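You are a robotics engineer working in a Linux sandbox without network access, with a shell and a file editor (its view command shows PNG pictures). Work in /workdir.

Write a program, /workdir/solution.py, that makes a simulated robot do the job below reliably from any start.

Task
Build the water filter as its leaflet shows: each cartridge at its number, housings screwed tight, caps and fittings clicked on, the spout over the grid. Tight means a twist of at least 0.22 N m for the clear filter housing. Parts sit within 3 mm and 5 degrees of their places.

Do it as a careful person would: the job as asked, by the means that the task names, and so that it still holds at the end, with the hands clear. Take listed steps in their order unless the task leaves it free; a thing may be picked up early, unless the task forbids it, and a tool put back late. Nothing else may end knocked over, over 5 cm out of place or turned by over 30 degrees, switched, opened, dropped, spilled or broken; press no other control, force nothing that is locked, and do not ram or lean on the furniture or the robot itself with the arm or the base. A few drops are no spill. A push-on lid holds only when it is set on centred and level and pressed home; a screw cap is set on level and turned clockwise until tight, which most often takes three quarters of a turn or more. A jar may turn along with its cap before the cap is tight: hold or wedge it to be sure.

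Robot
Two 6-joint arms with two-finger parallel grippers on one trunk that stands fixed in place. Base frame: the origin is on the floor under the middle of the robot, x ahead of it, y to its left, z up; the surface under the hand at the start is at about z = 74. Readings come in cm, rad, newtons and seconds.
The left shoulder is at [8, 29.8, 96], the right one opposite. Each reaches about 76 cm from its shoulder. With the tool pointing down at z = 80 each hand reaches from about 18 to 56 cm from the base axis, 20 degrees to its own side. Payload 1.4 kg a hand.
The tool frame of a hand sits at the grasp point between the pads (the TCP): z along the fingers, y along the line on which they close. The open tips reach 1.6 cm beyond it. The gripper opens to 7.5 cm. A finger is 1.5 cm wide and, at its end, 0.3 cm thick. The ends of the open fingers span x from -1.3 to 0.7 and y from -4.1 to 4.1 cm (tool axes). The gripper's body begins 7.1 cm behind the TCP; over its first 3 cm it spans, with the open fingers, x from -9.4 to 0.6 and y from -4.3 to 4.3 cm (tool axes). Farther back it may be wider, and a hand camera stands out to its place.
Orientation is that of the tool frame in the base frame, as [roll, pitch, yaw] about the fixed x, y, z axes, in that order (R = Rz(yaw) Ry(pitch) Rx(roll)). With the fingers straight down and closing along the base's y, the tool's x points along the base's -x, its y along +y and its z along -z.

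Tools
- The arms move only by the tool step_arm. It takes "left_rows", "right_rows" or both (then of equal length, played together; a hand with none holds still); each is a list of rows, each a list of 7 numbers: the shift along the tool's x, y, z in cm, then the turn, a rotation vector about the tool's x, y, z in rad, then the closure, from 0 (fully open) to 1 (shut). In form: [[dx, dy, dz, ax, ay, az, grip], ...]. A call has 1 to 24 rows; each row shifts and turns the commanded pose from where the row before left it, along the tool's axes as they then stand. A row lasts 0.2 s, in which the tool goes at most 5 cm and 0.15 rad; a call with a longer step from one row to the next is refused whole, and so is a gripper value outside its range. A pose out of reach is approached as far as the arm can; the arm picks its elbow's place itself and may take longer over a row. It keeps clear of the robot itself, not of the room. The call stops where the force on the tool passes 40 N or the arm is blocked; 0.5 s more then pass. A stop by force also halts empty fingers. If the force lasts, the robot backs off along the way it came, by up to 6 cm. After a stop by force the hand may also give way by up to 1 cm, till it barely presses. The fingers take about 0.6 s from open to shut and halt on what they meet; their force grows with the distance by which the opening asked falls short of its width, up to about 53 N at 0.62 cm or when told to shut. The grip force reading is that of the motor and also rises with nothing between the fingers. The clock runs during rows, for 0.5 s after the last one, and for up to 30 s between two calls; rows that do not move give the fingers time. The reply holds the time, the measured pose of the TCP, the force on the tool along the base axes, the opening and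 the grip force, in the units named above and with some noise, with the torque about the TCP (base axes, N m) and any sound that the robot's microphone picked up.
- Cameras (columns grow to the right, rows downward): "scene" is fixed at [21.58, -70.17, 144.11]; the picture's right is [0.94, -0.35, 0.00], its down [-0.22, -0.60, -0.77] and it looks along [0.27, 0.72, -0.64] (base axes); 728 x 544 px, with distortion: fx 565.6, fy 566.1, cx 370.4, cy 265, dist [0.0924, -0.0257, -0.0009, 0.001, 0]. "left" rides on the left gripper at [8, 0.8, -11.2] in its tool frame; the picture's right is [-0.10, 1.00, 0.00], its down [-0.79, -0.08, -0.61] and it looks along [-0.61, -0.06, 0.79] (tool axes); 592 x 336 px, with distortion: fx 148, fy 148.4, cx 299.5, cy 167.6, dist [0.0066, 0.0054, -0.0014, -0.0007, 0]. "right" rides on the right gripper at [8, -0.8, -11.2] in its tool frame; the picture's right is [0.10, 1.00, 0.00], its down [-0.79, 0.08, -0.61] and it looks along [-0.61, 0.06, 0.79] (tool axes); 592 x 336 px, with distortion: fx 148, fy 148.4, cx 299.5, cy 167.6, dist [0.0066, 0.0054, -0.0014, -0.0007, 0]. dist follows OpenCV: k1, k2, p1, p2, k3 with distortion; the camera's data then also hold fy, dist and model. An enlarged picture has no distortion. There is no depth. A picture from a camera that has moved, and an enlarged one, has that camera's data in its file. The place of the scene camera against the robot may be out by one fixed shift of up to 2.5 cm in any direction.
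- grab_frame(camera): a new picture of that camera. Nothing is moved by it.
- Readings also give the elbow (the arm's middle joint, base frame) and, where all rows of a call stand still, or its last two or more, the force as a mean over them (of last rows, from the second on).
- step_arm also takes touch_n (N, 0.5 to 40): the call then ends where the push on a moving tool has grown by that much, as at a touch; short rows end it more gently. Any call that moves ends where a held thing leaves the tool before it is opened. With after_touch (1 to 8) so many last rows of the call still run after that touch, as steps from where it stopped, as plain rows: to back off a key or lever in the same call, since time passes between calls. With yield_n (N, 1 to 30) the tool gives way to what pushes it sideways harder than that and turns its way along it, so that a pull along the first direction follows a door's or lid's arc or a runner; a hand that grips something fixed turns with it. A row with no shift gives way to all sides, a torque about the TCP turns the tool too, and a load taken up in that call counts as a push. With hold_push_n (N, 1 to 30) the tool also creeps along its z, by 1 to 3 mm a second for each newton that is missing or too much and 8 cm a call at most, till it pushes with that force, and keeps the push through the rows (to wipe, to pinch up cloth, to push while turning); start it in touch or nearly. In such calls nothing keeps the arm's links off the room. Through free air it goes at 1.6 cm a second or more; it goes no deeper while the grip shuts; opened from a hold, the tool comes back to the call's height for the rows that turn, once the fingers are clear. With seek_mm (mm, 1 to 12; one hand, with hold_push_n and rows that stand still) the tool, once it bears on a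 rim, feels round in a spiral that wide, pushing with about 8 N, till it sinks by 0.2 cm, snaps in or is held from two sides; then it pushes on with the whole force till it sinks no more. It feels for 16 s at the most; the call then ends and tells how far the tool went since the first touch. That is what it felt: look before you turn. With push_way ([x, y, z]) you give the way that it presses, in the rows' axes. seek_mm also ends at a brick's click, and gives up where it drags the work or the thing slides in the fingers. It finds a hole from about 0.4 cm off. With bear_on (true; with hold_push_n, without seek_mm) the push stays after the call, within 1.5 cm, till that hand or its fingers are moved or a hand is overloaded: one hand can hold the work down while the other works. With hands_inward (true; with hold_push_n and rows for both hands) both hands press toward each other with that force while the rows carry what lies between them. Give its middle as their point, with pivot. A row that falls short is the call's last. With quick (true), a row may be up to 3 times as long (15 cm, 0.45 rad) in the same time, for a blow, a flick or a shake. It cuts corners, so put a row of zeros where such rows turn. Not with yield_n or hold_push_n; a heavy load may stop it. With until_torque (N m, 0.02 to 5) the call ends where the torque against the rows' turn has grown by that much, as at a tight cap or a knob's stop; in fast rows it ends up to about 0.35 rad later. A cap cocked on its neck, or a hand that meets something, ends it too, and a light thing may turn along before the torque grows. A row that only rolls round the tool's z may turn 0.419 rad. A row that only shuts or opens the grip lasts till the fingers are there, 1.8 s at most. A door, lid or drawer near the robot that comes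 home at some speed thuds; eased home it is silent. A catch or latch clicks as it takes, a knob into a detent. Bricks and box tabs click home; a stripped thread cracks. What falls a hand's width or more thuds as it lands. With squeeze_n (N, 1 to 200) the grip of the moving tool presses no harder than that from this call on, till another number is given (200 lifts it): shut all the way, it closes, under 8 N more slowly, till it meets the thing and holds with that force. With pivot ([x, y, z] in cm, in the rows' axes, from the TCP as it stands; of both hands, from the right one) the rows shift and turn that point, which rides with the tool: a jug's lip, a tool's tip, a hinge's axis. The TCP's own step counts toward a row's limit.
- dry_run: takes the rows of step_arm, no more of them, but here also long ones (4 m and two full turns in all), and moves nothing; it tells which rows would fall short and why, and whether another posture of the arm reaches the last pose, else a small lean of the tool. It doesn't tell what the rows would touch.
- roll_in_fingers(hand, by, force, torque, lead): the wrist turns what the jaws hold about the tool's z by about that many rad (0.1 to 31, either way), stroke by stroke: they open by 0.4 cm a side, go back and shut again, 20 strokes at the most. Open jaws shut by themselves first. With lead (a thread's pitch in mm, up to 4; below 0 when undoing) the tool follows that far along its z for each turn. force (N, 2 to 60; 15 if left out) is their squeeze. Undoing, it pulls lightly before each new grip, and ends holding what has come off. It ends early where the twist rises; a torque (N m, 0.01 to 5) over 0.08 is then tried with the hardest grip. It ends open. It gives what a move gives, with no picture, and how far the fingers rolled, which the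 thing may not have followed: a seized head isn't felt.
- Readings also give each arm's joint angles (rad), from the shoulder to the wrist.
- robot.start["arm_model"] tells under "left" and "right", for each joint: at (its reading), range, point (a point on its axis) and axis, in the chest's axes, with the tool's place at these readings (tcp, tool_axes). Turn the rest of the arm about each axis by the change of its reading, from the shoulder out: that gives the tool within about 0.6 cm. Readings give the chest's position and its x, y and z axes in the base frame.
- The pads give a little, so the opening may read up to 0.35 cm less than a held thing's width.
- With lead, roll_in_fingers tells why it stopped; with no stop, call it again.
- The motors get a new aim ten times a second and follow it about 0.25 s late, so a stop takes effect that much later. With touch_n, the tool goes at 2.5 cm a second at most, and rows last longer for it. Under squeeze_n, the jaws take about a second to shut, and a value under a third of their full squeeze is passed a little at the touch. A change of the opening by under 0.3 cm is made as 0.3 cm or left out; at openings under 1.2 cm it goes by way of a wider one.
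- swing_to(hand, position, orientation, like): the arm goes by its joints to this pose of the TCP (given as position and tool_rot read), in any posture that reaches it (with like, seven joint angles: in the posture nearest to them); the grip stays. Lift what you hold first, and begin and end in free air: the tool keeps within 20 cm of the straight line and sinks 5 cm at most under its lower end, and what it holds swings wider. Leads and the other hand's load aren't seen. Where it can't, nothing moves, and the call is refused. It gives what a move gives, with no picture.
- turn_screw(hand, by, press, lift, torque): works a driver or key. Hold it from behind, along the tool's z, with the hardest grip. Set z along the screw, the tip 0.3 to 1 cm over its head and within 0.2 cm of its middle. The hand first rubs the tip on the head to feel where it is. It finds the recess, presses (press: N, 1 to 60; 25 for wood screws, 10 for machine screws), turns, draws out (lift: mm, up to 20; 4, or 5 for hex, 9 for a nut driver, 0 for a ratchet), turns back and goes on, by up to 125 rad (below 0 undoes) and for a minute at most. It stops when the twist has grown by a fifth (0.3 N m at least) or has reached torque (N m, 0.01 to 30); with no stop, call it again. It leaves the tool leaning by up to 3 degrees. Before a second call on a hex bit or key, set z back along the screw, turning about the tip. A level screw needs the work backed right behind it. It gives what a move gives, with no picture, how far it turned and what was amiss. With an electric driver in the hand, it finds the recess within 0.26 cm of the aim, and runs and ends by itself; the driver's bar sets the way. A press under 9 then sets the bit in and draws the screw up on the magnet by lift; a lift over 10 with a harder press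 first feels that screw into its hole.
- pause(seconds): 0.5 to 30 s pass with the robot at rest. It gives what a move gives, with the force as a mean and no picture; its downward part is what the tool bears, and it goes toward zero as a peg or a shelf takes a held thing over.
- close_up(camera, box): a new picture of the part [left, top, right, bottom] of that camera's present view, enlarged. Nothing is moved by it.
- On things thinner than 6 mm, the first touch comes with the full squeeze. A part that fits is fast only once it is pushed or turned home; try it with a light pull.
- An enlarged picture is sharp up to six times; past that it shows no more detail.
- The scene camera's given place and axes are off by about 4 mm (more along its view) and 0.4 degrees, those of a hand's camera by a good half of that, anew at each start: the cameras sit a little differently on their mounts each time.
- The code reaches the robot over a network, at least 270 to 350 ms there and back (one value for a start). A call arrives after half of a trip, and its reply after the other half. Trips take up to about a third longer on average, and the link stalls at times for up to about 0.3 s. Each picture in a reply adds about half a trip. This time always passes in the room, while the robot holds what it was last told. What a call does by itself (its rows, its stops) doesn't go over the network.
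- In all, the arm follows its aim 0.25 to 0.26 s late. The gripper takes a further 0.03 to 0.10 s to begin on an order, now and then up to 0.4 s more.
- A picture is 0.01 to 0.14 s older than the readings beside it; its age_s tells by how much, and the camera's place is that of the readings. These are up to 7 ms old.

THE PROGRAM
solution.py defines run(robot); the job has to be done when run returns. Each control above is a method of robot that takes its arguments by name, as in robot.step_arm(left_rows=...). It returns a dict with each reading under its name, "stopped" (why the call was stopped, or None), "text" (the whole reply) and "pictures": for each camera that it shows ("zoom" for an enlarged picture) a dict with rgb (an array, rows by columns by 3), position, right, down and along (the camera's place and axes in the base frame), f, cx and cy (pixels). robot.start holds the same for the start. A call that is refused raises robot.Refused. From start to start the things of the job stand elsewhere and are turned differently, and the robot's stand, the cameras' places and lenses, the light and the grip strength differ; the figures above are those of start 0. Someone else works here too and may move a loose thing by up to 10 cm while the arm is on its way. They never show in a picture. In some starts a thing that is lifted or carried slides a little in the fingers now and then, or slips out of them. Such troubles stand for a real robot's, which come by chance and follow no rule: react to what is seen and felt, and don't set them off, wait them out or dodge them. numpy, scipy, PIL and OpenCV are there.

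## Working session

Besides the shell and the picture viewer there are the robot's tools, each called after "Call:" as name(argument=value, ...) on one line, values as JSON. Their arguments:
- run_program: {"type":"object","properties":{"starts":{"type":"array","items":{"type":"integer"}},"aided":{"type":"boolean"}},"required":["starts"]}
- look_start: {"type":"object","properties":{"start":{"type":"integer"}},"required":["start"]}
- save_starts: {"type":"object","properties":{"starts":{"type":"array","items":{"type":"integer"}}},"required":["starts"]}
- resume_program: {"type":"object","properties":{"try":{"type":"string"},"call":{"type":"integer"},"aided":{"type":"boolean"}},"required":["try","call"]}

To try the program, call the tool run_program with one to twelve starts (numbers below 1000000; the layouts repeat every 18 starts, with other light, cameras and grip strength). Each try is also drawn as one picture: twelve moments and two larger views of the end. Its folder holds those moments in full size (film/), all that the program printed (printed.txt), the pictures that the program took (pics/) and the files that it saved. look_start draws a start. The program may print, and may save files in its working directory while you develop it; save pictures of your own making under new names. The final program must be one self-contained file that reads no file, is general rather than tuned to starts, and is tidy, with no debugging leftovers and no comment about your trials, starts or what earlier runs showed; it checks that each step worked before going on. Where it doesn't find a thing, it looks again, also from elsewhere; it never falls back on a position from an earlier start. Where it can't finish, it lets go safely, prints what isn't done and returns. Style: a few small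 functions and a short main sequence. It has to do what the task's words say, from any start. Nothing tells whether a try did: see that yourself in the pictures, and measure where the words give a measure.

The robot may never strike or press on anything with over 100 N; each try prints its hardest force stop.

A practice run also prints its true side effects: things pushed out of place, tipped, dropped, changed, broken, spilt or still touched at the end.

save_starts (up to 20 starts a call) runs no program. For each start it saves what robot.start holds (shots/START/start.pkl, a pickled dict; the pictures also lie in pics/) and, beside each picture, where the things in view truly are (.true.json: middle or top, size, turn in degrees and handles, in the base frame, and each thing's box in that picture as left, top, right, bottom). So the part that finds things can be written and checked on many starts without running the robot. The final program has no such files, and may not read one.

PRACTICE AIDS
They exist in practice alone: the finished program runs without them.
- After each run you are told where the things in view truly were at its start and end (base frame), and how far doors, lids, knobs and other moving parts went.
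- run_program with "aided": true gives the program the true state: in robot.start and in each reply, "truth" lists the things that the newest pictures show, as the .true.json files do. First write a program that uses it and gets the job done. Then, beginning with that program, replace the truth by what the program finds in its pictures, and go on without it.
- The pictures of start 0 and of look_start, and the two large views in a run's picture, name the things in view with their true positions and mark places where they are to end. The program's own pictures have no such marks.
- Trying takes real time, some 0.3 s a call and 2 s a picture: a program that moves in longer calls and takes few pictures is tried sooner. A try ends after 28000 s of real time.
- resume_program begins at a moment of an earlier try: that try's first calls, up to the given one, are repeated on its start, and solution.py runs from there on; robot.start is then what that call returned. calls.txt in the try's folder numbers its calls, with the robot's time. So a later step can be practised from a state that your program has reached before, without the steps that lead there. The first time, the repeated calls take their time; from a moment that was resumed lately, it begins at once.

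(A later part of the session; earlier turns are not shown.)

```bash
cd /workdir/src; cat k_handling.py l_main.py; cd ../dev; ls; cat harness.py build.py dv.py ed.py show.py x11.py
```

```text
# ---------------------------------------------------------------- handling

def approach(bench, part, hold):
    """Brings the open fingers round a part."""
    arm = hold.arm
    bench.use(arm)
    arm.grip(hold.width + SLACK)
    bench.move(backed(part.frame @ hold.grasp))
    glance(bench, part)
    arm.reach(part.frame @ hold.grasp, touch_n=18)
    say('   at', log(inv(part.frame @ hold.grasp) @ arm.tool)[:3] * 10, (arm.reply['stopped'] or '')[:70])  # dev
    if arm.miss(part.frame @ hold.grasp) > .7:
        raise Setback('the fingers did not get round it')


def grasp(arm, part, width, squeeze=200):
    arm.grip(0, min(squeeze, 30) if part.shape is RING else squeeze)
    say('   grasp', arm.opening, width)  # dev
    if not max(width - .45, width / 2) < arm.opening < width + .4:
        part.sure = False
        raise Setback('the fingers did not close on it')
    arm.part, arm.width, arm.origin = part, width, arm.tool
    arm.update_load()


def let_go(arm):
    """Opens the fingers and backs them off."""
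    arm.update_part()
    wanted = min(arm.opening + SLACK, FULL_OPENING)
    arm.part = None
    arm.grip(wanted)
    if arm.opening < wanted - .4:
        arm.line(raised(arm.tool, 1.5), .3, touch_n=12)
        arm.grip(wanted)
    arm.line(backed(arm.tool), touch_n=18)


def put_down(bench, tool):
    """Sets the load down with the tool at about this pose."""
    arm, part = bench.arm, bench.arm.part
    bench.move(raised(tool, 2.5), .8)
    arm.line(raised(tool, -.5), .3, touch_n=9)
    let_go(arm)
    part.sure = False


def best_turn(bench, frame, lift, inertia):
    """The turn of the load at this pose that is easiest for the arm."""
    arm = bench.arm
    frames = frame @ arm.part.shape.twins
    tools = frames @ inv(arm.load)
    costs = tool_costs(arm, tools, arm.width - .4, bench.obstacles(arm.part), lift, leeway=.7)
    return frames[cheapest(costs + inertia * norm(arm.solve(tools) - arm.joints, axis=1))]


def line_up(bench, place, height):
    """Brings the load upright and centred to a height over a place on the base."""
    arm, part = bench.arm, bench.arm.part
    for attempt, rise in enumerate((2, 0, 0, 0, 0, 0)):
        goal = best_turn(bench, bench.base.frame @ place, height + 2, 2 if attempt else .2)
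        tool = raised(goal, height + rise) @ inv(arm.load)
        if arm.miss(raised(tool, (arm.tool - tool)[2, 3])) > 1.5:
            bench.move(tool, .8)
        elif arm.reach(tool, touch_n=16):
            raise Setback('it has met something')
        local = inv(bench.base.frame) @ goal
        observe(bench, part)
        off = log(inv(raised(bench.base.frame @ local, height)) @ part.frame)
        say('   off', rise, off[:3] * 10, np.degrees(off[3:]).round(1), 'c', arm.robot.n)  # dev
        askew = max(norm(off[3:5]) / 2, abs(off[5]) * (len(part.shape.twins) < 3))
        if rise == 0 and max(norm(off[:2]) / .3, abs(off[2]) / .3, askew / .022) < .9 + attempt / 6:
            return arm.centre((bench.base.frame @ local)[:3, 3])
    raise Setback('it can\'t be lined up')


def set_on(bench, place, step):
    """Lines the load up over a place on the base and lowers it; tells whether it got down there."""
    arm, part = bench.arm, bench.arm.part
    for height in step.heights:
        line_up(bench, place, height)
    if step.kind is RING:
        return True
    arm.update_part()
    arm.line(raised(arm.tool, (bench.base.frame @ place - part.frame)[2, 3] - .3), .3, touch_n=10)
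    for feel in (False, True):
        if feel:
            arm.seek()
        observe(bench, part)
        off = log(inv(bench.base.frame @ place) @ part.frame)
        say('   down', off[:3] * 10, np.degrees(off[3:]).round(1), arm.reply[arm.name + '_ft_force'], 'c', arm.robot.n)  # dev
        if off[2] < step.proud - step.drop:
            return True
    arm.line(raised(arm.tool, step.heights[-1] + 1))
    return False


def carry(bench, part, step, whim):
    """Takes a part to its seat, where it ends held; or to a station, from where it can be taken better."""
    obstacles, place = bench.obstacles(part), raised(step.seat, step.drop)
    hold, station = plan_carry(bench.arms, part, bench.base.frame @ place, step.heights[0] + 2, obstacles,
                               lambda: stations(part.shape, bench.base.frame, obstacles), whim)
    approach(bench, part, hold)
    grasp(hold.arm, part, hold.width)
    if hold.arm.line(raised(hold.arm.tool, 3), touch_n=18):
        raise Setback('it did not come free')
    glance(bench, part)
    if station is not None and not over_base(bench.base.frame, [station[:3, 3]]):
        return put_down(bench, best_turn(bench, station, 3, .2) @ inv(hold.arm.load))
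    place = place if station is None else inv(bench.base.frame) @ station
    if step.kind is RING:
        place = raised(step.seat, NECK_HEIGHT + .3 - apply(inv(hold.arm.load), FINGERTIP)[:, 2].min())
    if not any(set_on(bench, place, step) for _ in range(3)):
        raise Setback('it does not go in')
    if station is not None:
        let_go(hold.arm)
        observe(bench, part)


def tamp(bench, part, step):
    """Lets a ring fall over its neck; where it hangs on that, presses it down with a fingertip on either side."""
    if bench.arm.part:
        let_go(bench.arm)
        if check(bench, part, step) or not is_seated(bench, part, step):
            return
    tips = step.seat @ pose(.5 * UP) @ spin('z', circle(24))[:, None] @ spin('y', PI + np.linspace(-1, 1, 15))
    tips, opening = tips.reshape(-1, 4, 4) @ pose(-np.mean(FINGERTIP, 0)), 5.25
    tools = bench.base.frame @ tips
    across = 3 * (1 - abs(tools[:, :2, 1] @ unit(part.frame[:2, 2])))
    side, index = cheapest(np.array([tool_costs(arm, tools, opening + .4 - SLACK, bench.obstacles(part), 3)
                                     + across + (arm is not bench.arm) for arm in bench.arms]))
    arm, tip = bench.arms[side], tips[index]
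    bench.use(arm)
    arm.grip(opening)
    bench.move(raised(bench.base.frame @ tip, 3))
    observe(bench, part)
    for height in (1.8, 0):
        arm.reach(raised(bench.base.frame @ tip, height), speed=.3)
    say('   tamp', log(inv(bench.base.frame @ tip) @ arm.tool)[:3] * 10, arm.reply[arm.name + '_ft_force'], across[index])  # dev
    arm.grip(opening + SLACK)
    arm.line(raised(arm.tool, 3))


def click(bench, part, step):
    """Turns a part on its seat the right way and presses it home."""
    if not bench.arm.part:
        hold = plan_hold(bench.arms, part, bench.obstacles(part))
        approach(bench, part, hold)
        grasp(hold.arm, part, hold.width)
        observe(bench, part)
    arm = bench.arm
    askew = log(inv(bench.base.frame @ step.seat) @ part.frame)[5]
    if len(part.shape.twins) == 1 and abs(askew) > .025:
        arm.line(part.frame @ spin('z', -askew) @ inv(arm.load), .3, touch_n=15)
    if arm.push(30) < 20:
        raise Setback('it was not pressed home')
    let_go(arm)


def screw(bench, part, step):
    """Screws a housing on, stroke by stroke, until it bears well over the twist asked for."""
    if bench.arm.part:
        let_go(bench.arm)
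        observe(bench, part)
    part.frame = bench.base.frame @ raised(step.seat, .4)
    hold, angle = plan_stroke(bench.arms, part, bench.obstacles(part))
    arm, turns = hold.arm, spin('z', np.linspace(0, -angle, 13)) @ hold.grasp
    say('  stroke', arm.name, np.degrees(angle), 'lean', np.degrees(np.arccos(-hold.grasp[2, 2])), hold.grasp[2, 3])  # dev
    bench.use(arm)
    arm.grip(hold.width + SLACK)
    bench.move(backed(part.frame @ hold.grasp))
    for _ in range(int(28 / angle) + 3):
        seen = sight(bench, arm, part)[1]
        if seen is not None:
            bench.move_base(level(seen, seen[2, 3]))
        if arm.miss(part.frame @ hold.grasp) > .3:
            arm.reach(part.frame @ hold.grasp, touch_n=18)
        grasp(arm, part, hold.width, 25)
        stopped = arm.follow(arm.solve(part.frame @ turns[1:]), .7, until_torque=.3, **arm.bearing(5))
        torque = arm.twist(part.frame, .09) if stopped else 0
        say('   turned', (stopped or '')[:30], torque, arm.reply[arm.name + '_ft_force'], 'c', arm.robot.n)  # dev
        arm.part, reached = None, np.argmin([arm.miss(tool) for tool in part.frame @ turns])
        if torque > .4:
            return let_go(arm)
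        arm.grip(hold.width + SLACK)
        arm.follow(arm.solve(part.frame @ turns[reached::-1]), 1.2)
    raise Setback('it does not get tight')
# ---------------------------------------------------------------- the sequence

def choose_part(bench, step, attempt):
    """The loose part to use for a step, seen from close by."""
    seat, ghosts = (bench.base.frame @ step.seat)[:3, 3], []
    for _ in range(4):
        parts = sorted((part for part in bench.loose if part.shape is step.kind), key=lambda p: norm(p.frame[:3, 3] - seat))
        part = parts[0 if norm(parts[0].frame[:3, 3] - seat) < 6 else attempt % len(parts)]
        if part.sure or inspect(bench, part):
            return part
        bench.take_stock(ghosts)
        ghosts.append(part)
    raise Setback('it is not found')


def fit_part(bench, part, step, attempt):
    """Brings a part to its seat, makes it fast and checks it."""
    for _ in range(5):
        if bench.arm.part or (step.fastening and is_seated(bench, part, step)):
            break
        if not (part.sure or inspect(bench, part)):
            raise Setback('it is not where it was left')
        carry(bench, part, step, attempt / 2)
    else:
        raise Setback('it does not get to its seat')
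    {'tamp': tamp, 'click': click, 'screw': screw, None: lambda *_: let_go(bench.arm)}[step.fastening](bench, part, step)
    if not check(bench, part, step):
        raise Setback('it does not sit right')


def recover(bench, step):
    """Gets the hand empty and clear after a setback."""
    arm, part = bench.arm, bench.arm.part
    arm.update_part()
    if part and arm.opening < max(arm.width - .6, arm.width / 2):
        arm.part, part.sure = None, False
    if arm.part and (step.kind is RING or not is_seated(bench, part, step)):
        with suppress(Setback):
            put_down(bench, arm.origin)
    with suppress(Setback):
        let_go(arm)
    with suppress(Setback):
        bench.move(arm.parked)
        bench.track_base()


def do_step(bench, step):
    """Does a step, trying again after setbacks; tells whether it is done."""
    for attempt in range(7):
        say('==', STEPS.index(step), step.kind.name, attempt, 'c', bench.arm.robot.n, 't', bench.arm.robot.t); checkpoint(bench, step, attempt)  # dev
        try:
            part = choose_part(bench, step, attempt)
            fit_part(bench, part, step, attempt)
            bench.attach(part, step.seat)
            return True
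        except (Setback, bench.arm.robot.Refused) as trouble:
            print(f'{step.kind.name}: {trouble}')
            say('!! SETBACK', trouble, 'c', bench.arm.robot.n)  # dev
            recover(bench, step)
    return False


def run(robot):
    robot = Logged(robot)  # dev
    bench, left = Bench(robot), list(STEPS)
    try:
        bench.set_up() if not resumed(bench, left) else 0  # dev
        # final: bench.set_up()
        while left and do_step(bench, left[0]):
            left.pop(0)
        bench.move(bench.arm.parked)
    except (Setback, robot.Refused) as trouble:
        print(trouble)
    print('Not done: ' + ', '.join(step.kind.name for step in left) if left else 'The water filter is built.')
__pycache__
b1.py
build.py
cal.pkl
cal2.pkl
dv.py
ed.py
eng0.py
f1.py
f2.py
f5.sh
found0.pkl
found026_start0.pkl
found026_start17.pkl
found026_start2.pkl
found026_start5.pkl
found1.pkl
found10.pkl
found11.pkl
found12.pkl
found13.pkl
found14.pkl
found15.pkl
found16.pkl
found17.pkl
found2.pkl
found3.pkl
found4.pkl
found5.pkl
found6.pkl
found7.pkl
found8.pkl
found9.pkl
gauge.pkl
geo.py
harness.py
kin.py
p1.py
p2.py
s1.py
sheet.py
show.py
sol.py
src_ctx4
trunk.pkl
x1.py
x10.py
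x11.py
x12.py
x2.py
x3.py
x4.py
x5.py
x6.py
x7.py
x8.py
x9.py
xk.py
xlib.py
import pickle,time,sys,resource
np.set_printoptions(precision=3,suppress=True,linewidth=200)
class Logged:
    def __init__(s,robot,first=0): s._r=robot;s.start=pickle.load(open('/workdir/shots/0/start.pkl','rb')) if RESUME else robot.start;s.Refused=robot.Refused;s.n=first;s.log=[];s.t=robot.start.get('time_s',0)
    def __getattr__(s,name):
        f=getattr(s._r,name)
        def call(**k):
            s.n+=1;w=time.time();r=f(**k);WALL[name]=WALL.get(name,0)+time.time()-w;s.t=r.get('time_s',s.t)
            s.last=r;note_call(s.n,name,k,r);s.truth=r.get('truth') or getattr(s,'__dict__').get('truth')
            return r
        return call
def note_call(n,name,k,r):
    if name=='close_up': return
    h='left' if 'left_rows' in k else 'right';rows=k.get(h+'_rows',[])
    s=[l for l in r['text'].split('\n') if not l.startswith(('left_','right_','chest','time_s','left joints','right joints'))]
    with open('calls.log','a') as f: f.write(f"{n} {r.get('time_s')} {name} {h} rows {len(rows)} {({a:b for a,b in k.items() if 'rows' not in a and a!='push_way'})} p {r.get(h+'_position')} F {r.get(h+'_ft_force')} w {r.get(h+'_gripper_width')} {r.get('stopped')} | {' '.join(s)}\n")
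def _named():
    return {id(v):k for k,v in globals().items() if k.isupper() and type(v).__name__ in('Shape','Kind') and k!='_'}|{id(v):f'CARTRIDGES[{i}]' for i,v in enumerate(CARTRIDGES)}
def save(path,obj):
    names=_named()
    class P(pickle.Pickler):
        def persistent_id(s,o):
            if isinstance(o,Logged): return 'robot'
            if isinstance(o,type) and o.__name__ in globals() and globals()[o.__name__] is o: return o.__name__
            return names.get(id(o))
    with open(path,'wb') as f: P(f).dump(obj)
def load(path,robot=None):
    class U(pickle.Unpickler):
        def persistent_load(s,k): return robot if k=='robot' else eval(k)
    with open(path,'rb') as f: return U(f).load()
WALL={};T0=time.time();KEEP=False;RESUME=None;STOP=99;SHOTS=[];LOG=[]
def say(*a):
    t=' '.join(str(np.round(x,2)) if isinstance(x,(float,np.ndarray,np.floating)) else str(x) for x in a);LOG.append(t)
    with open('trace.txt','a') as f: f.write(t+'\n')
def shot(view,items,label=''):
    im=view.rgb.copy()
    for shape,frame in items:
        P,n=view.outline(shape,frame)
        for u in view.pixels(frame,P): cv2.circle(im,tuple(int(a) for a in np.round(u*16)),14,(255,0,255),-1,cv2.LINE_AA,4)
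    cv2.putText(im,f'{len(SHOTS)} {label}',(4,18),0,.6,(255,255,0),2);cv2.imwrite(f'shot{len(SHOTS):03d}.jpg',im[...,::-1]);SHOTS.append(label)
def trace(tag,*a):
    if a and isinstance(a[0],Fit):
        fit,views,shape,guess=a;m=apply(guess,[shape.middle])[0];d=apply(fit.frame,[shape.middle])[0]-m
        say(f'  {tag} #{len(SHOTS)} {getattr(shape,"name","")} sup {fit.support:.2f} n {fit.found:.0f}',*([f'ov {fit.overlap:.2f}'] if hasattr(fit,'overlap') else []),'d',np.round(d*10,1),'mm tilt',np.degrees(np.arccos(np.clip(fit.frame[:3,2]@guess[:3,2],-1,1))).round(1))
        if KEEP:
            vs=[]
            for v in views:
                w=View.__new__(View);w.__dict__={k:x for k,x in v.__dict__.items() if k not in('smooth','tints')};vs.append(w)
            save(f'fit{len(SHOTS):03d}.pkl',(tag,vs,shape,guess,fit.frame))
        for v in views: shot(v,[(shape,fit.frame)],tag)
    else: say(' ',tag,*a)
def state(arm,goal=None):
    r=arm.reply;n=arm.name;s=[l for l in r['text'].split('\n') if not l.startswith(('left_','right_','chest','time_s','left joints','right joints','right_','left_'))]
    T=arm.tool@(arm.load.frame if arm.load else np.eye(4));d=[] if goal is None else ['off',np.round((T-goal)[:3,3]*10,1),np.degrees(T[:2,2]).round(1)]
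    say('   c',arm.robot.n,'t',r['time_s'],*d,'F',r[n+'_ft_force'],'Tz',r[n+'_ft_torque'][2],'w',arm.opening,r[n+'_finger_force'],'|',*s)
def truth_of(robot,part):
    T=[x for x in robot.__dict__.get('truth') or [] if all(w in x['name'] for w in part.shape.name.split())]
    if not T: return None
    x=min(T,key=lambda x:norm(x['centre']-part.middle));return x['centre'],x['tilt'],x['yaw']
def checkpoint(bench,step,attempt):
    bench.base.shape.__dict__.pop('grid',None) if bench.base.shape is not BASE else 0
    say('   wall',round((time.time()-T0)/60,1),'cpu',round(time.process_time()/60,1),{k:round(v/60,1) for k,v in WALL.items()},'MB',resource.getrusage(0).ru_maxrss//1024)
    save(f'state{bench.arm.robot.n}.pkl',(bench,bench.arm.robot.n,STEPS.index(step)))
    if STEPS.index(step)>=STOP: raise SystemExit
def resumed(bench,left):
    if not RESUME: return False
    robot=bench.arm.robot;old,robot.n,i=load('/workdir/runs/'+RESUME,robot);bench.__dict__.update(old.__dict__);del left[:i];return True
def note_move(arm,before,goal,trail,count,options,stopped):
    with open('moves.txt','a') as f: f.write(' '.join(map(str,[arm.robot.n,arm.side,count,int('touch_n' in options),int('hold_push_n' in options),int(bool(stopped)),*np.r_[before,goal,arm.joints,trail,arm.aim-arm.angles].round(5)]))+'\n')
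import glob,sys
def build(extra=None,path='/workdir/dev/sol.py',harness=True):
    t='\n\n'.join(open(f).read().strip('\n')+'\n' for f in sorted(glob.glob('/workdir/src/?_*.py')))
    if not harness:
        import re;t=re.sub(r'(?m)^.*# dev\n','',t).replace('# final: ','')
    if harness: t+='\n\n'+open('/workdir/dev/harness.py').read()
    if extra: t+='\n\n'+open(extra).read()
    import os
    open(path+str(os.getpid()),'w').write(t);os.replace(path+str(os.getpid()),path)
if __name__=='__main__':
    build()
    if len(sys.argv)>1: build(None if sys.argv[1]=='final' else sys.argv[1],'/workdir/solution.py',sys.argv[1]!='final')
import os;os.environ["OMP_NUM_THREADS"]=os.environ["OPENBLAS_NUM_THREADS"]="1"
import sys,pickle,json,time;sys.path.insert(0,'/workdir/dev')
import build as _b;_b.build()
from sol import *
from sheet import sheet
np.set_printoptions(precision=3,suppress=True,linewidth=200)
def campose(p):
    T=np.eye(4);u,_,v=np.linalg.svd(np.array([p['right'],p['down'],p['along']]).T);T[:3,:3]=u@v;T[:3,3]=p['position'];return T
def toolof(r,hand):
    T=np.eye(4);T[:3,:3]=Rotation.from_euler('xyz',r[hand+'_tool_rot']).as_matrix();T[:3,3]=r[hand+'_position'];return T
def draw(view,items,z=1,im=None,col=(255,0,255)):
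    im=cv2.resize(view.rgb,None,fx=z,fy=z,interpolation=cv2.INTER_CUBIC) if im is None else im
    for shape,frame in items:
        P,n=view.outline(shape,frame)
        for u in (view.pixels(frame,P)+.5)*z-.5: cv2.circle(im,tuple(int(a) for a in np.round(u*16)),11,col,-1,cv2.LINE_AA,4)
    return im
def truth(s):
    out={}
    for c in('scene','left','right'):
        t=json.load(open(f'/workdir/shots/{s%18}/pics/000_{c}.true.json'));t=t if isinstance(t,list) else t.get('things',t)
        for x in t: out[tuple(x['centre'])]=x
    return list(out.values())
def rundir(s): return f'/workdir/runs/{"009" if s in (0,1,2,4,5,6,7,8) else "010"}_start{s}'
def survey(s):
    if isinstance(s,int):
        S=load(rundir(s)+'/survey.pkl')
        for i,v in enumerate(S['views']):
            tool=v.camera@inv(S['arms'][i>6].mount);v.blockers=[Body(FINGERS[k],tool@pose((0,k*3.75,0))) for k in(-1,1)]
        return S
    import glob
    d='/workdir/runs/'+s;f=sorted(glob.glob(d+'/state*.pkl'),key=lambda f:int(f.split('state')[-1][:-4]))[0];b,n,_=load(f)
    k=sum(1 for l in open(d+'/calls.txt') if 'close_up' in l and int(l.split()[0])<=n);fs=sorted(glob.glob(d+'/pics/*_zoom.json'),key=lambda f:int(f.split('/')[-1].split('_')[0]))[k-14:k];views=[]
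    for i,f in enumerate(fs):
        p=json.load(open(f));p['rgb']=cv2.imread(f[:-4]+'png')[...,::-1].copy();a=b.arms[i>6];a.note(campose(p)@inv(a.stated_mount));a.opening=7.5;views.append(View(p,a.camera,a.hand()))
    return dict(arms=b.arms,base=b.base.frame,views=views)
def ortho(views,x0,x1,y0,y1,z,k=10,how='near'):
    X,Y=np.meshgrid(np.arange(x1,x0,-1/k),np.arange(y1,y0,-1/k),indexing='ij');P=np.dstack([X,Y,X*0+z]);best=np.full(X.shape,-1.);im=np.zeros(X.shape+(3,),np.uint8)
    for v in views:
        at=v.pixels(np.eye(4),P);ok=((at>0)&(at<v.size-1)).all(-1);w=np.where(ok,unit(v.camera[:3,3]-P)[...,2],-2)
        c=sample(v.rgb,at);m=w>best;im[m]=c[m];best[m]=w[m]
    return im
def sub(p,a,b,n=1):
    import glob
    p=glob.glob(f'/workdir/src/{p}_*.py')[0] if len(p)==1 else p
    t=open(p).read();assert t.count(a)>=1,(p,a);assert n!=1 or t.count(a)==1,('many',p,a);open(p,'w').write(t.replace(a,b))
def between(p,a,b,new):
    import glob
    p=glob.glob(f'/workdir/src/{p}_*.py')[0] if len(p)==1 else p
    t=open(p).read();i=t.index(a);j=t.index(b,i+1) if b else len(t);open(p,'w').write(t[:i]+new+t[j:])
import sys,cv2,glob
sys.path.insert(0,'/workdir/dev');from sheet import sheet
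d='/workdir/runs/'+sys.argv[1]
ids=[]
for a in sys.argv[2].split(','): ids+=list(range(int(a.split('-')[0]),int(a.split('-')[-1])+1))
w=int(sys.argv[3]) if len(sys.argv)>3 else 400
ims=[cv2.imread(f'{d}/shot{i:03d}.jpg') for i in ids];sheet([i[...,::-1] for i in ims if i is not None],cols=min(len(ims),1600//w),size=(w,int(w*.568)))
KEEP=True
STEPS=STEPS[12:]
_obs=Bench.obstacles
def _obstacles(self,without=None): return _obs(self,without)+[Body(HOUSING,self.base.frame@pose((x,y,.57))) for x,y,_ in NECKS]
Bench.obstacles=_obstacles
```

View /workdir/start0/pics/000_scene.png

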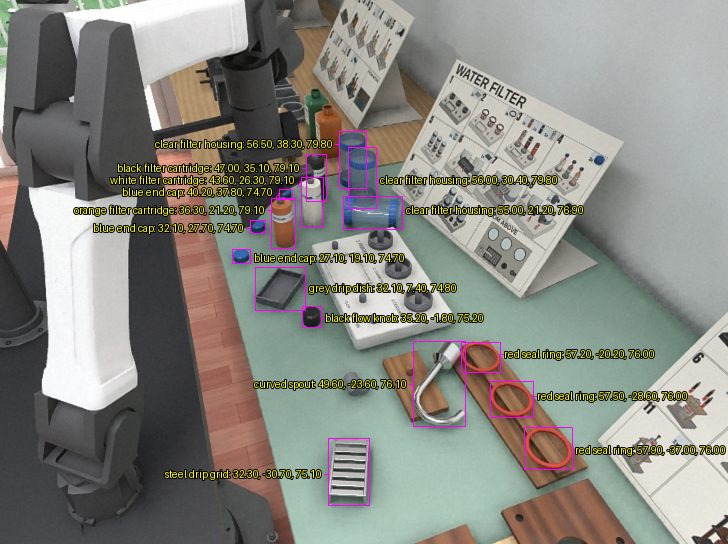

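```bash
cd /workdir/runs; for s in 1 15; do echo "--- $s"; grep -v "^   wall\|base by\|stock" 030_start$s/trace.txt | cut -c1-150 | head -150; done
```

```text
--- 1
  find base #0  sup 0.78 n 967 d [-1.  -1.5  4.5] mm tilt 2.9
  find base #1  sup 0.75 n 1121 d [  5.7   4.2 -10.9] mm tilt 3.9
sights 12 [43.62 -7.47] 0.02
  find base #2  sup 0.76 n 1015 d [-3.6  1.7  5.5] mm tilt 0.5
== 0 dish 0 c 73 t 142.1
  inspect #3 dish sup 0.65 n 236 ov 0.64 d [ 1.2  3.6 -0.2] mm tilt 0.4
  plan right 6.1 3.9  lean 29.0 28.0
  part #5 dish sup 0.62 n 205 d [0.9 3.1 0.9] mm tilt 0.9
   at [-0.65  0.81 -1.58] 
   grasp 0.2 0.22
  part #6 dish sup 0.69 n 183 d [-0.2  1.2  1.8] mm tilt 0.3
  part #10 dish sup 0.60 n 227 d [ 0.1  0.5 -0.1] mm tilt 0.4
   off 2 [-1.66 -2.99 18.99] [-0.   0.5  0.4] c 90
  part #15 dish sup 0.61 n 229 d [-0.2  0.7 -0.5] mm tilt 0.3
   off 0 [ 0.09 -0.87 -1.6 ] [ 0.2  0.1 -0.1] c 94
  part #20 dish sup 0.59 n 183 d [-0.7  0.4 -0.4] mm tilt 0.2
   down [0.19 0.57 2.6 ] [-0.3 -0.7 -0.1] [-2.7, -2.3, 0.7] c 100
  part #25 dish sup 0.60 n 185 d [ 0.3 -0.2  0. ] mm tilt 0.2
   down [0.43 0.65 1.66] [ 0.1 -1.  -0.1] [-1.4, 1.7, 10.5] c 104
  part #30 dish sup 0.58 n 266 d [-0.  -0.2  0.3] mm tilt 0.7
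  misfit [0.61 0.57 0.66]
== 1 grid 0 c 109 t 248.0
  inspect #32 grid sup 0.77 n 488 ov 0.62 d [-1.4 -1.5 -1.1] mm tilt 1.0
  plan right 5.01 0.92  lean 1.0 0.0
  part #34 grid sup 0.74 n 471 d [ 2.9 -0.2 -1.5] mm tilt 1.6
   at [1.44 0.26 0.03] 
   grasp 4.62 4.7
  part #35 grid sup 0.63 n 371 d [-0.1  0.1  0.3] mm tilt 0.4
  part #39 grid sup 0.50 n 413 d [ 1.4  2.7 -3.1] mm tilt 1.2
   off 2 [ 1.85 -2.46 21.88] [ 0.6  0.7 -0. ] c 125
  part #44 grid sup 0.52 n 414 d [ 1.6  0.5 -0.3] mm tilt 1.2
   off 0 [-1.19  0.52 -0.56] [-1.1  0.4 -0.3] c 129
  part #49 grid sup 0.57 n 437 d [-0.9 -0.5  0.6] mm tilt 0.8
   down [0.57 1.27 9.8 ] [   0.     0.3 -179.6] [-3.5, -2.8, 0.1] c 135
  part #54 grid sup 0.57 n 413 d [-0.  -0.4 -0.3] mm tilt 1.1
   down [0.35 1.5  9.42] [  -0.     0.1 -179.8] [-4.2, -3.1, 7.2] c 139
  part #59 grid sup 0.54 n 410 d [ 0.2 -1.2  1.7] mm tilt 0.8
   off 2 [ 0.93 -1.95 19.29] [-1.1 -0.8  0.5] c 144
  part #64 grid sup 0.63 n 452 d [ 0.4 -0.  -0.2] mm tilt 1.2
   off 0 [-1.19  0.9   1.01] [ 0.9  0.4 -0.4] c 148
  part #69 grid sup 0.58 n 414 d [-0.1 -0.1  0.1] mm tilt 1.6
   down [-0.27 -2.24 12.95] [   0.6   -5.1 -179.7] [-1.7, -0.2, -1.0] c 155
  part #74 grid sup 0.59 n 404 d [-0.2 -0.  -0.5] mm tilt 0.3
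   down [ 0.81 -0.49 10.09] [ -1.5   6.3 179.7] [0.1, -0.5, 8.8] c 159
  part #79 grid sup 0.59 n 454 d [-0.3 -1.4  1.1] mm tilt 0.5
   off 2 [ 3.28 -1.16 19.66] [ 0.3 -0.3  0.7] c 165
  part #84 grid sup 0.64 n 483 d [ 0.4  0.3 -0. ] mm tilt 0.6
   off 0 [-0.37 -1.67  0.88] [ 0.6  0.1 -0.1] c 169
  part #89 grid sup 0.61 n 458 d [-0.2 -0.1 -0.4] mm tilt 0.2
   down [-0.1  -0.91 11.06] [ -0.2   0.9 180. ] [-0.1, 0.3, 4.0] c 176
  part #94 grid sup 0.57 n 424 d [-0.3  0.6 -1.4] mm tilt 0.8
   down [ 0.81 -0.45 10.3 ] [ -3.3   3.7 179.9] [3.5, 2.5, 11.8] c 180
!! SETBACK it does not go in c 181
  find base #96  sup 0.70 n 1040 d [-0.6  2.4  3.1] mm tilt 0.1
== 1 grid 1 c 193 t 436.2
  inspect #97 grid sup 0.81 n 545 ov 0.58 d [-3.6  0.2  0.6] mm tilt 2.3
  plan right 5.14 1.06  lean 7.0 7.0
  part #99 grid sup 0.72 n 462 d [ 1.  -0.4 -0.2] mm tilt 0.6
   at [ 0.3  -0.73  0.27] 
   grasp 4.62 4.7
  part #100 grid sup 0.66 n 388 d [ 0.5 -0.7  0.1] mm tilt 0.6
  part #104 grid sup 0.54 n 317 d [ 0.7  0.4 -0.6] mm tilt 1.5
   off 2 [-0.28  1.32 20.38] [ 1.2 -0.8 -0.3] c 210
  part #109 grid sup 0.65 n 391 d [-0.8 -1.4 -0.3] mm tilt 2.0
   off 0 [-1.03 -0.99  1.5 ] [-1.2  0.8 -0. ] c 214
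  part #114 grid sup 0.64 n 369 d [ 0.  -0.  -0.2] mm tilt 0.3
   down [-0.64 -1.23 11.58] [-1.   0.7 -0.2] [1.3, 2.9, 3.3] c 219
  part #119 grid sup 0.63 n 364 d [ 0.1  0.2 -0.2] mm tilt 0.1
   down [-0.31 -1.23 11.54] [-0.7  0.4  0.2] [0.9, 5.1, 11.9] c 223
  part #124 grid sup 0.57 n 346 d [ 0.  -0.1 -0.5] mm tilt 0.9
   off 2 [ 0.83 -4.44 16.6 ] [ 0.1 -0.9  0.4] c 228
  part #129 grid sup 0.65 n 389 d [-0.3 -0.3  0.1] mm tilt 1.4
   off 0 [0.57 1.48 0.99] [-1.   1.3 -0.2] c 233
  part #134 grid sup 0.65 n 375 d [-0.2 -0.2  0.3] mm tilt 0.5
   down [-0.79  0.02 11.86] [-1.3  1.6  0.2] [-3.6, -3.1, -0.8] c 238
  part #140 grid sup 0.60 n 451 d [ 0.2  0.1 -0.4] mm tilt 0.2
   down [-0.99 -0.07 11.5 ] [-2.4  2.1 -0. ] [-1.8, -2.1, 6.8] c 243
  part #145 grid sup 0.62 n 375 d [1.  0.6 0. ] mm tilt 0.9
   off 2 [-0.9   1.44 15.77] [ 0.4 -0.5  0.4] c 248
  part #150 grid sup 0.67 n 394 d [ 0.2  0.2 -0.1] mm tilt 0.4
   off 0 [-0.38 -0.33  2.69] [-0.4  0.2  0.3] c 252
  part #155 grid sup 0.66 n 376 d [ 0.2 -0.  -0.7] mm tilt 0.6
   down [ 0.47 -0.71 11.01] [-0.4  0.4  0.3] [-4.0, -3.1, 0.0] c 257
  part #161 grid sup 0.63 n 453 d [-0.5 -0.3 -0.2] mm tilt 0.3
   down [ 0.4   0.43 10.29] [-1.8  0.8  0.1] [0.7, 0.9, 8.9] c 262
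!! SETBACK it does not go in c 263
  find base #163  sup 0.70 n 1044 d [-1.4  0.4  2.9] mm tilt 0.1
== 1 grid 2 c 273 t 617.2
  inspect #164 grid sup 0.72 n 531 ov 0.61 d [-0.6  2.2 -0.5] mm tilt 0.7
  plan right 5.47 1.38  lean 1.0 0.0
  part #166 grid sup 0.74 n 474 d [ 0.5 -2.8 -0.2] mm tilt 1.2
   at [ 0.64  0.28 -0.42] 
   grasp 4.6 4.7
  part #167 grid sup 0.62 n 372 d [ 0.3 -0.2  0.6] mm tilt 0.5
  part #171 grid sup 0.59 n 489 d [ 1.   0.4 -0.3] mm tilt 1.0
   off 2 [-2.71  2.47 20.85] [ 0.7 -0.1  0.1] c 290
  part #176 grid sup 0.53 n 450 d [-0.5  1.8 -3. ] mm tilt 1.4
   off 0 [ 0.58  0.57 -2.21] [ 0.7 -1.4 -0.3] c 294
  part #181 grid sup 0.60 n 473 d [ 0.9 -2.9  2.9] mm tilt 9.0
   down [ 0.47 -2.76  8.98] [-8.   0.1 -0.2] [3.4, 3.2, 4.5] c 301
  part #186 grid sup 0.56 n 445 d [-0.3  0.4 -0.5] mm tilt 0.8
   down [ 0.45 -3.03  8.92] [-9.2  0.  -0.6] [-5.6, -2.7, 6.1] c 305
  part #191 grid sup 0.54 n 541 d [ 0.2 -1.1  0. ] mm tilt 1.3
   off 2 [ 0.77 -2.1  17.33] [1.3 0.7 0. ] c 311
  part #196 grid sup 0.60 n 579 d [ 0.3  0.8 -0.2] mm tilt 0.3
   off 0 [0.42 1.01 0.4 ] [-0.4 -0.3 -0.3] c 316
  part #201 grid sup 0.58 n 517 d [ 0.1  0.5 -0.7] mm tilt 1.0
   down [-0.38  0.19  2.98] [ 0.6 -0.5 -0.1] [2.6, 1.6, 3.3] c 321
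  part #206 grid sup 0.61 n 750 d [0.1 0.2 2.4] mm tilt 1.2
  misfit [0.63 2.88 1.22]
== 2 elbow 0 c 326 t 726.1
  inspect #208 elbow sup 0.68 n 69 ov 0.62 d [3.2 3.9 2.6] mm tilt 9.0
  plan right 15.72 2.34 station lean 1.0 2.0
  part #210 elbow sup 0.72 n 56 d [-1.8  0.7  1.2] mm tilt 0.7
   at [ 0.24  0.1  -0.22] 
   grasp 3.32 3.44
  part #211 elbow sup 0.92 n 46 d [0.9 1.  0.8] mm tilt 0.3
  inspect #212 elbow sup 0.70 n 113 ov 0.68 d [-2.1  1.3 -0.1] mm tilt 2.6
  plan right 10.06 3.23 station lean 31.0 56.0
!! SETBACK the arm did not get there c 351
  find base #214  sup 0.64 n 1306 d [ 1.  -2.1 -0.5] mm tilt 0.2
== 2 elbow 1 c 357 t 811.1
  plan right 10.41 3.48 station lean 31.0 56.0
!! SETBACK the arm did not get there c 360
  find base #215  sup 0.64 n 1309 d [ 1.1 -3.1 -1. ] mm tilt 0.2
== 2 elbow 2 c 366 t 838.6
  plan right 10.8 3.94 station lean 31.0 56.0
!! SETBACK the arm did not get there c 369
  find base #216  sup 0.64 n 1305 d [ 1.1 -3.7 -1. ] mm tilt 0.2
== 2 elbow 3 c 375 t 866.9
  plan right 10.55 3.48 station lean 31.0 56.0
!! SETBACK the arm did not get there c 378
  find base #217  sup 0.64 n 1310 d [ 1.1 -3.2 -1. ] mm tilt 0.2
== 2 elbow 4 c 384 t 894.3
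  plan right 10.67 3.69 station lean 31.0 56.0
!! SETBACK the arm did not get there c 387
  find base #218  sup 0.64 n 1306 d [ 1.2 -2.4 -1. ] mm tilt 0.2
== 2 elbow 5 c 393 t 922.2
  plan right 13.23 5.71 station lean 31.0 56.0
!! SETBACK the arm did not get there c 396
  find base #219  sup 0.64 n 1306 d [ 0.9 -2.6 -1. ] mm tilt 0.2
== 2 elbow 6 c 402 t 949.8
  plan right 12.04 4.71 station lean 31.0 56.0
!! SETBACK the arm did not get there c 405
  find base #220  sup 0.64 n 1308 d [ 1.3 -3.4 -1. ] mm tilt 0.2
--- 15
  find base #0  sup 0.77 n 1075 d [  9.2  -2.6 -11.1] mm tilt 4.9
  find base #1  sup 0.76 n 1074 d [ 12.    7.6 -18.8] mm tilt 4.2
sights 12 [53.86  2.72] 0.02
  find base #2  sup 0.78 n 1065 d [-2.4 -0.1 10.8] mm tilt 0.1
== 0 dish 0 c 72 t 139.8
  inspect #3 dish sup 0.72 n 262 ov 0.63 d [ 0.7  2.3 -0.5] mm tilt 0.9
  plan right 7.55 5.06  lean 28.0 28.0
  part #5 dish sup 0.69 n 237 d [ 2.1 -0.1  0.1] mm tilt 0.6
   at [-0.87  1.67 -1.03] 
   grasp 0.17 0.22
  part #6 dish sup 0.71 n 188 d [3.5 5.4 1.3] mm tilt 0.5
  part #10 dish sup 0.60 n 229 d [ 1.   0.6 -0.3] mm tilt 0.3
   off 2 [-0.81 -0.7  20.71] [-0.6 -0.2 -0.7] c 88
  part #15 dish sup 0.69 n 244 d [-1.2  1.   1. ] mm tilt 0.2
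   off 0 [-2.07  0.27  1.44] [ 0.2 -0.   1.2] c 92
  part #20 dish sup 0.70 n 221 d [-0.1 -0.5  1. ] mm tilt 1.9
   down [-0.47  0.99  4.04] [2.5 0.1 1.7] [-4.1, -2.4, 7.9] c 104
  part #25 dish sup 0.69 n 212 d [ 0.3 -0.2 -0.9] mm tilt 1.2
   down [-0.26  2.95  3.52] [ 3.4 -1.   1.4] [-5.9, -1.7, 8.1] c 108
  part #30 dish sup 0.64 n 233 d [ 1.3  1.7 -0.5] mm tilt 0.6
   off 2 [ 4.83 -0.87 20.95] [-0.2 -0.4 -0.5] c 115
  part #35 dish sup 0.70 n 252 d [-1.2 -2.1 -0. ] mm tilt 1.1
   off 0 [-1.66 -1.41  0.94] [ 0.8 -0.2  0.8] c 119
  part #40 dish sup 0.68 n 213 d [-0.7 -0.  -0.2] mm tilt 0.2
   down [-0.2   0.17  2.27] [ 0.7 -0.3  0.5] [0.6, 1.8, 4.7] c 124
  part #45 dish sup 0.67 n 208 d [ 0.1 -0.3  0.2] mm tilt 0.1
   down [0.17 0.1  2.19] [ 0.1 -1.6  0.8] [-5.2, -3.8, 10.9] c 128
  part #50 dish sup 0.65 n 229 d [ 0.1  0.1 -0.8] mm tilt 1.1
   off 2 [-3.4   0.75 16.84] [-0.7  0.1 -0.8] c 133
  part #55 dish sup 0.64 n 230 d [ 0.3  0.1 -3.3] mm tilt 1.0
   off 0 [ 0.18  2.91 -3.06] [ 1.  -0.2  1.1] c 138
  part #60 dish sup 0.68 n 207 d [-0.9 -2.2  1.7] mm tilt 0.3
   down [-0.08 -0.47  3.2 ] [1.8 0.2 1.2] [0.8, 2.0, 9.0] c 150
  part #65 dish sup 0.66 n 205 d [ 0.2 -0.1 -0. ] mm tilt 0.1
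   down [ 0.1  -0.27  2.59] [1.  0.7 1. ] [-5.7, -3.3, 11.7] c 154
!! SETBACK it does not go in c 155
  find base #67  sup 0.78 n 1067 d [0.2 9.1 1.3] mm tilt 0.0
== 0 dish 1 c 165 t 347.8
  inspect #68 dish sup 0.77 n 286 ov 0.61 d [-0.   0.1 -4. ] mm tilt 0.3
  plan right 8.07 5.58  lean 27.0 28.0
  part #70 dish sup 0.73 n 249 d [0.4 0.6 0.9] mm tilt 0.3
   at [-1.24  0.73 -0.84] 
   grasp 0.2 0.22
  part #71 dish sup 0.73 n 195 d [2.1 4.5 2.6] mm tilt 0.3
  part #75 dish sup 0.64 n 250 d [ 2.  -0.4 -0. ] mm tilt 0.6
   off 2 [ 0.14  3.19 19.05] [ 1.1 -0.3 -0.6] c 180
  part #80 dish sup 0.69 n 262 d [-0.1  0.5 -0.4] mm tilt 0.1
   off 0 [ 1.27  0.81 -0.78] [ 0.5 -0.1 -0.1] c 184
  part #85 dish sup 0.67 n 209 d [-1.4  0.5  0.4] mm tilt 1.1
   down [0.14 0.19 2.25] [  -0.1    1.6 -178.6] [-1.5, -0.8, 7.0] c 190
  part #90 dish sup 0.65 n 201 d [-0.1 -0.3 -0.1] mm tilt 0.1
   down [ 0.08 -0.03  1.8 ] [  -1.1    0.5 -178.9] [-6.3, -4.2, 10.4] c 194
  part #95 dish sup 0.62 n 243 d [0.  0.5 0.3] mm tilt 0.5
  misfit [0.59 0.53 1.38]
== 1 grid 0 c 199 t 419.0
  inspect #97 grid sup 0.75 n 487 ov 0.68 d [-2.9 -0.4  3.4] mm tilt 1.5
  plan right 6.33 2.08  lean 35.0 35.0
  part #99 grid sup 0.72 n 464 d [ 1.1 -0.9  0.1] mm tilt 0.5
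   at [ 0.3  -1.51  0.02] 
   grasp 4.62 4.7
  part #100 grid sup 0.78 n 477 d [ 0.4 -1.2  0.7] mm tilt 0.1
  part #104 grid sup 0.55 n 401 d [-0.4 -0.5  0.9] mm tilt 0.7
   off 2 [-7.41 -3.64 20.88] [-0.2  0.3  0.8] c 217
  part #109 grid sup 0.64 n 452 d [4.5 0.2 1.1] mm tilt 0.4
   off 0 [4.42 2.53 1.13] [-0.  -0.1 -0.2] c 221
  part #114 grid sup 0.65 n 472 d [-0.1 -0.1 -0.3] mm tilt 0.2
   off 0 [-1.52 -1.   -0.76] [0.  0.4 0. ] c 226
  part #119 grid sup 0.69 n 457 d [-0.  -0.7 -0.1] mm tilt 0.1
   down [0.15 1.33 3.06] [1.  0.5 0. ] [-2.0, -2.7, 5.6] c 231
  part #124 grid sup 0.58 n 482 d [-0.4 -2.4  2.4] mm tilt 0.4
  misfit [1.07 2.55 0.44]
== 2 elbow 0 c 236 t 490.1
  inspect #126 elbow sup 0.72 n 90 ov 0.67 d [0.3 1.5 1.8] mm tilt 2.5
  plan right 11.84 3.62 station lean 24.0 63.0
  part #128 elbow sup 0.70 n 55 d [-0.8 -1.8  1.4] mm tilt 1.4
   at [ 0.32 -0.31 -0.58] 
   grasp 3.3 3.44
  part #129 elbow sup 0.78 n 74 d [ 1.3 -0.7  3.5] mm tilt 2.4
  part #135 elbow sup 0.86 n 70 d [1.1 0.3 1.1] mm tilt 0.8
   off 2 [-4.44 -0.05 19.96] [-1.3  0.2  0.9] c 253
  part #141 elbow sup 0.84 n 79 d [ 0.6 -0.9 -0.7] mm tilt 0.9
   off 0 [-4.    1.33 -1.01] [ 0.9 -0.3  0.4] c 258
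  part #147 elbow sup 0.84 n 95 d [ 0.4 -0.3  0.6] mm tilt 0.3
   off 0 [ 4.11 -1.88 -1.47] [-0.2  0.3 -0.5] c 263
  part #153 elbow sup 0.86 n 83 d [-0.3 -0.5 -0.1] mm tilt 0.3
   off 0 [0.98 0.55 0.25] [0.2 0.  0.6] c 270
  part #159 elbow sup 0.74 n 46 d [2.1 1.  1.2] mm tilt 2.8
   down [-4.71  0.55  0.75] [-0.6  2.8  1.5] [-1.2, -0.9, 1.7] c 276
  part #163 elbow sup 0.80 n 62 d [-0.8 -1.2 -1.4] mm tilt 3.1
  plan right 4.19 2.24  lean 20.0 21.0
  part #165 elbow sup 0.70 n 57 d [-1.8  2.9 -1.4] mm tilt 1.2
   at [-0.18 -0.77  0.18] 
   grasp 2.05 2.2
  part #166 elbow sup 0.70 n 53 d [ 0.9 -0.8  0. ] mm tilt 1.0
  part #172 elbow sup 0.71 n 46 d [ 1.  -0.2  0.3] mm tilt 1.5
   off 2 [-1.25 -4.27 26.06] [-0.7 -0.9 -0.7] c 295
  part #178 elbow sup 0.67 n 44 d [ 0.3  0.6 -0.3] mm tilt 0.4
   off 0 [ 0.01  1.05 -1.48] [ 0.   0.4 -0.9] c 300
  part #184 elbow sup 0.69 n 48 d [ 0.6 -3.1  1.3] mm tilt 2.6
   down [-0.27 -5.22  4.13] [-2.4 -0.7 -0.1] [3.5, 1.3, 4.8] c 308
   push [-4.1, -0.7, 19.3] [49.67 -8.23 77.25] None
   push [-1.7, -0.5, 24.2] [49.46 -8.34 77.06] None
   push [0.0, -0.9, 27.7] [49.37 -8.37 76.93] None
   push [-1.2, -1.1, 27.6] [49.34 -8.41 76.73] None
  part #188 elbow sup 0.60 n 82 d [-0.1  0.6  3.7] mm tilt 1.6
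  misfit [4.34 3.93 1.59]
!! SETBACK it does not sit right c 318
  find base #190  sup 0.66 n 1360 d [ 2.2 16.8 -6.8] mm tilt 0.5
== 2 elbow 1 c 324 t 636.8
  plan right 4.12 2.13  lean 6.0 7.0
  part #191 elbow sup 0.74 n 64 d [-0.8 -1.7 -2.7] mm tilt 0.6
   at [ 0.52 -1.14 -1.47] 
   grasp 2.05 2.2
  part #192 elbow sup 0.69 n 49 d [ 0.4 -0.9  1.2] mm tilt 3.3
!! SETBACK the base is not seen where it should be c 337
  find base #201  sup 0.64 n 1319 d [ 1.5 13.5 -3.3] mm tilt 0.4
== 2 elbow 2 c 347 t 684.8
  inspect #202 elbow sup 0.87 n 63 ov 0.61 d [ 0.6  5.1 -1.8] mm tilt 3.1
  plan right 4.01 2.1  lean 12.0 14.0
  part #204 elbow sup 0.72 n 67 d [-0.3  1.2  0.4] mm tilt 1.1
   at [-0.42  0.14  0.5 ] 
   grasp 2.05 2.2
  part #205 elbow sup 0.68 n 51 d [-0.   0.1  1. ] mm tilt 4.0
!! SETBACK the base is not seen where it should be c 365
  find base #214  sup 0.62 n 1267 d [0.1 6.7 2.7] mm tilt 1.6
== 2 elbow 3 c 375 t 743.6
  inspect #215 elbow sup 0.84 n 65 ov 0.59 d [ 8.5  9.9 -3.2] mm tilt 5.1
  part #217 elbow sup 0.75 n 58 d [-0.3  0.5  0.5] mm tilt 0.3
   at [ 1.17  0.47 -0.31] 
   grasp 2.05 2.2
  part #223 elbow sup 0.73 n 44 d [-0.2  0.4  0.9] mm tilt 0.9
   push [0.9, 1.3, 22.4] [48.82 -8.73 77.07] None
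   push [0.9, 0.1, 26.2] [48.69 -8.88 76.91] None
   push [0.7, 1.0, 28.6] [48.62 -8.89 76.82] None
  part #227 elbow sup 0.57 n 101 d [-0.7 -0.7  2.9] mm tilt 5.0
  misfit [3.18 3.39 4.99]
!! SETBACK it does not sit right c 397
== 2 elbow 4 c 401 t 797.6
  part #229 elbow sup 0.80 n 63 d [-2.   2.9 -2.9] mm tilt 3.0
   at [-0.95  1.1  -0.08] 
   grasp 2.05 2.2
  part #235 elbow sup 0.73 n 50 d [-0.3 -1.1  0.9] mm tilt 2.6
   push [-0.2, -0.8, 22.5] [48.72 -8.74 77.12] None
   push [0.7, -0.6, 25.5] [48.5  -8.74 76.91] None
   push [3.1, 1.3, 28.0] [48.51 -8.87 76.82] None
   push [0.5, -0.1, 27.5] [48.39 -8.86 76.59] None
  part #239 elbow sup 0.70 n 101 d [ 2.   2.9 -0.1] mm tilt 0.6
  misfit [0.89 0.24 0.67]
== 3 knob 0 c 421 t 827.2
  inspect #241 knob sup 0.65 n 39 ov 0.59 d [ 0.3  1.5 -2.5] mm tilt 0.9
```

```bash
cd /workdir/runs; for s in 030_start1 030_start15 030_start4 030_start3 027_start17 027_start0 027_start2 027_start5; do echo "--- $s"; grep "^   wall" $s/trace.txt | tail -1; grep "^==" $s/trace.txt | tail -1; done; nproc; free -m
```

```text
--- 030_start1
   wall 22.5 cpu 3.9 {'step_arm': 12.7, 'close_up': 3.8} MB 355
== 2 elbow 6 c 402 t 949.8
--- 030_start15
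   wall 74.0 cpu 27.3 {'step_arm': 34.4, 'close_up': 9.8} MB 365
== 4 spout 6 c 1155 t 2736.3
--- 030_start4
   wall 39.5 cpu 11.1 {'step_arm': 20.5, 'close_up': 5.8} MB 367
== 4 spout 6 c 714 t 1655.0
--- 030_start3
   wall 8.5 cpu 2.2 {'step_arm': 3.1, 'close_up': 1.1} MB 356
== 1 grid 6 c 144 t 322.1
--- 027_start17
== 11 housing 6 c 766 t 1789.4
--- 027_start0
== 11 housing 6 c 959 t 2214.3
--- 027_start2
== 0 ring 6 c 177 t 380.4
--- 027_start5
== 13 grid 6 c 1380 t 3424.2
2
               total        used        free      shared  buff/cache   available
Mem:            3984         368        3614          13         247        3616
Swap:              0           0           0
```

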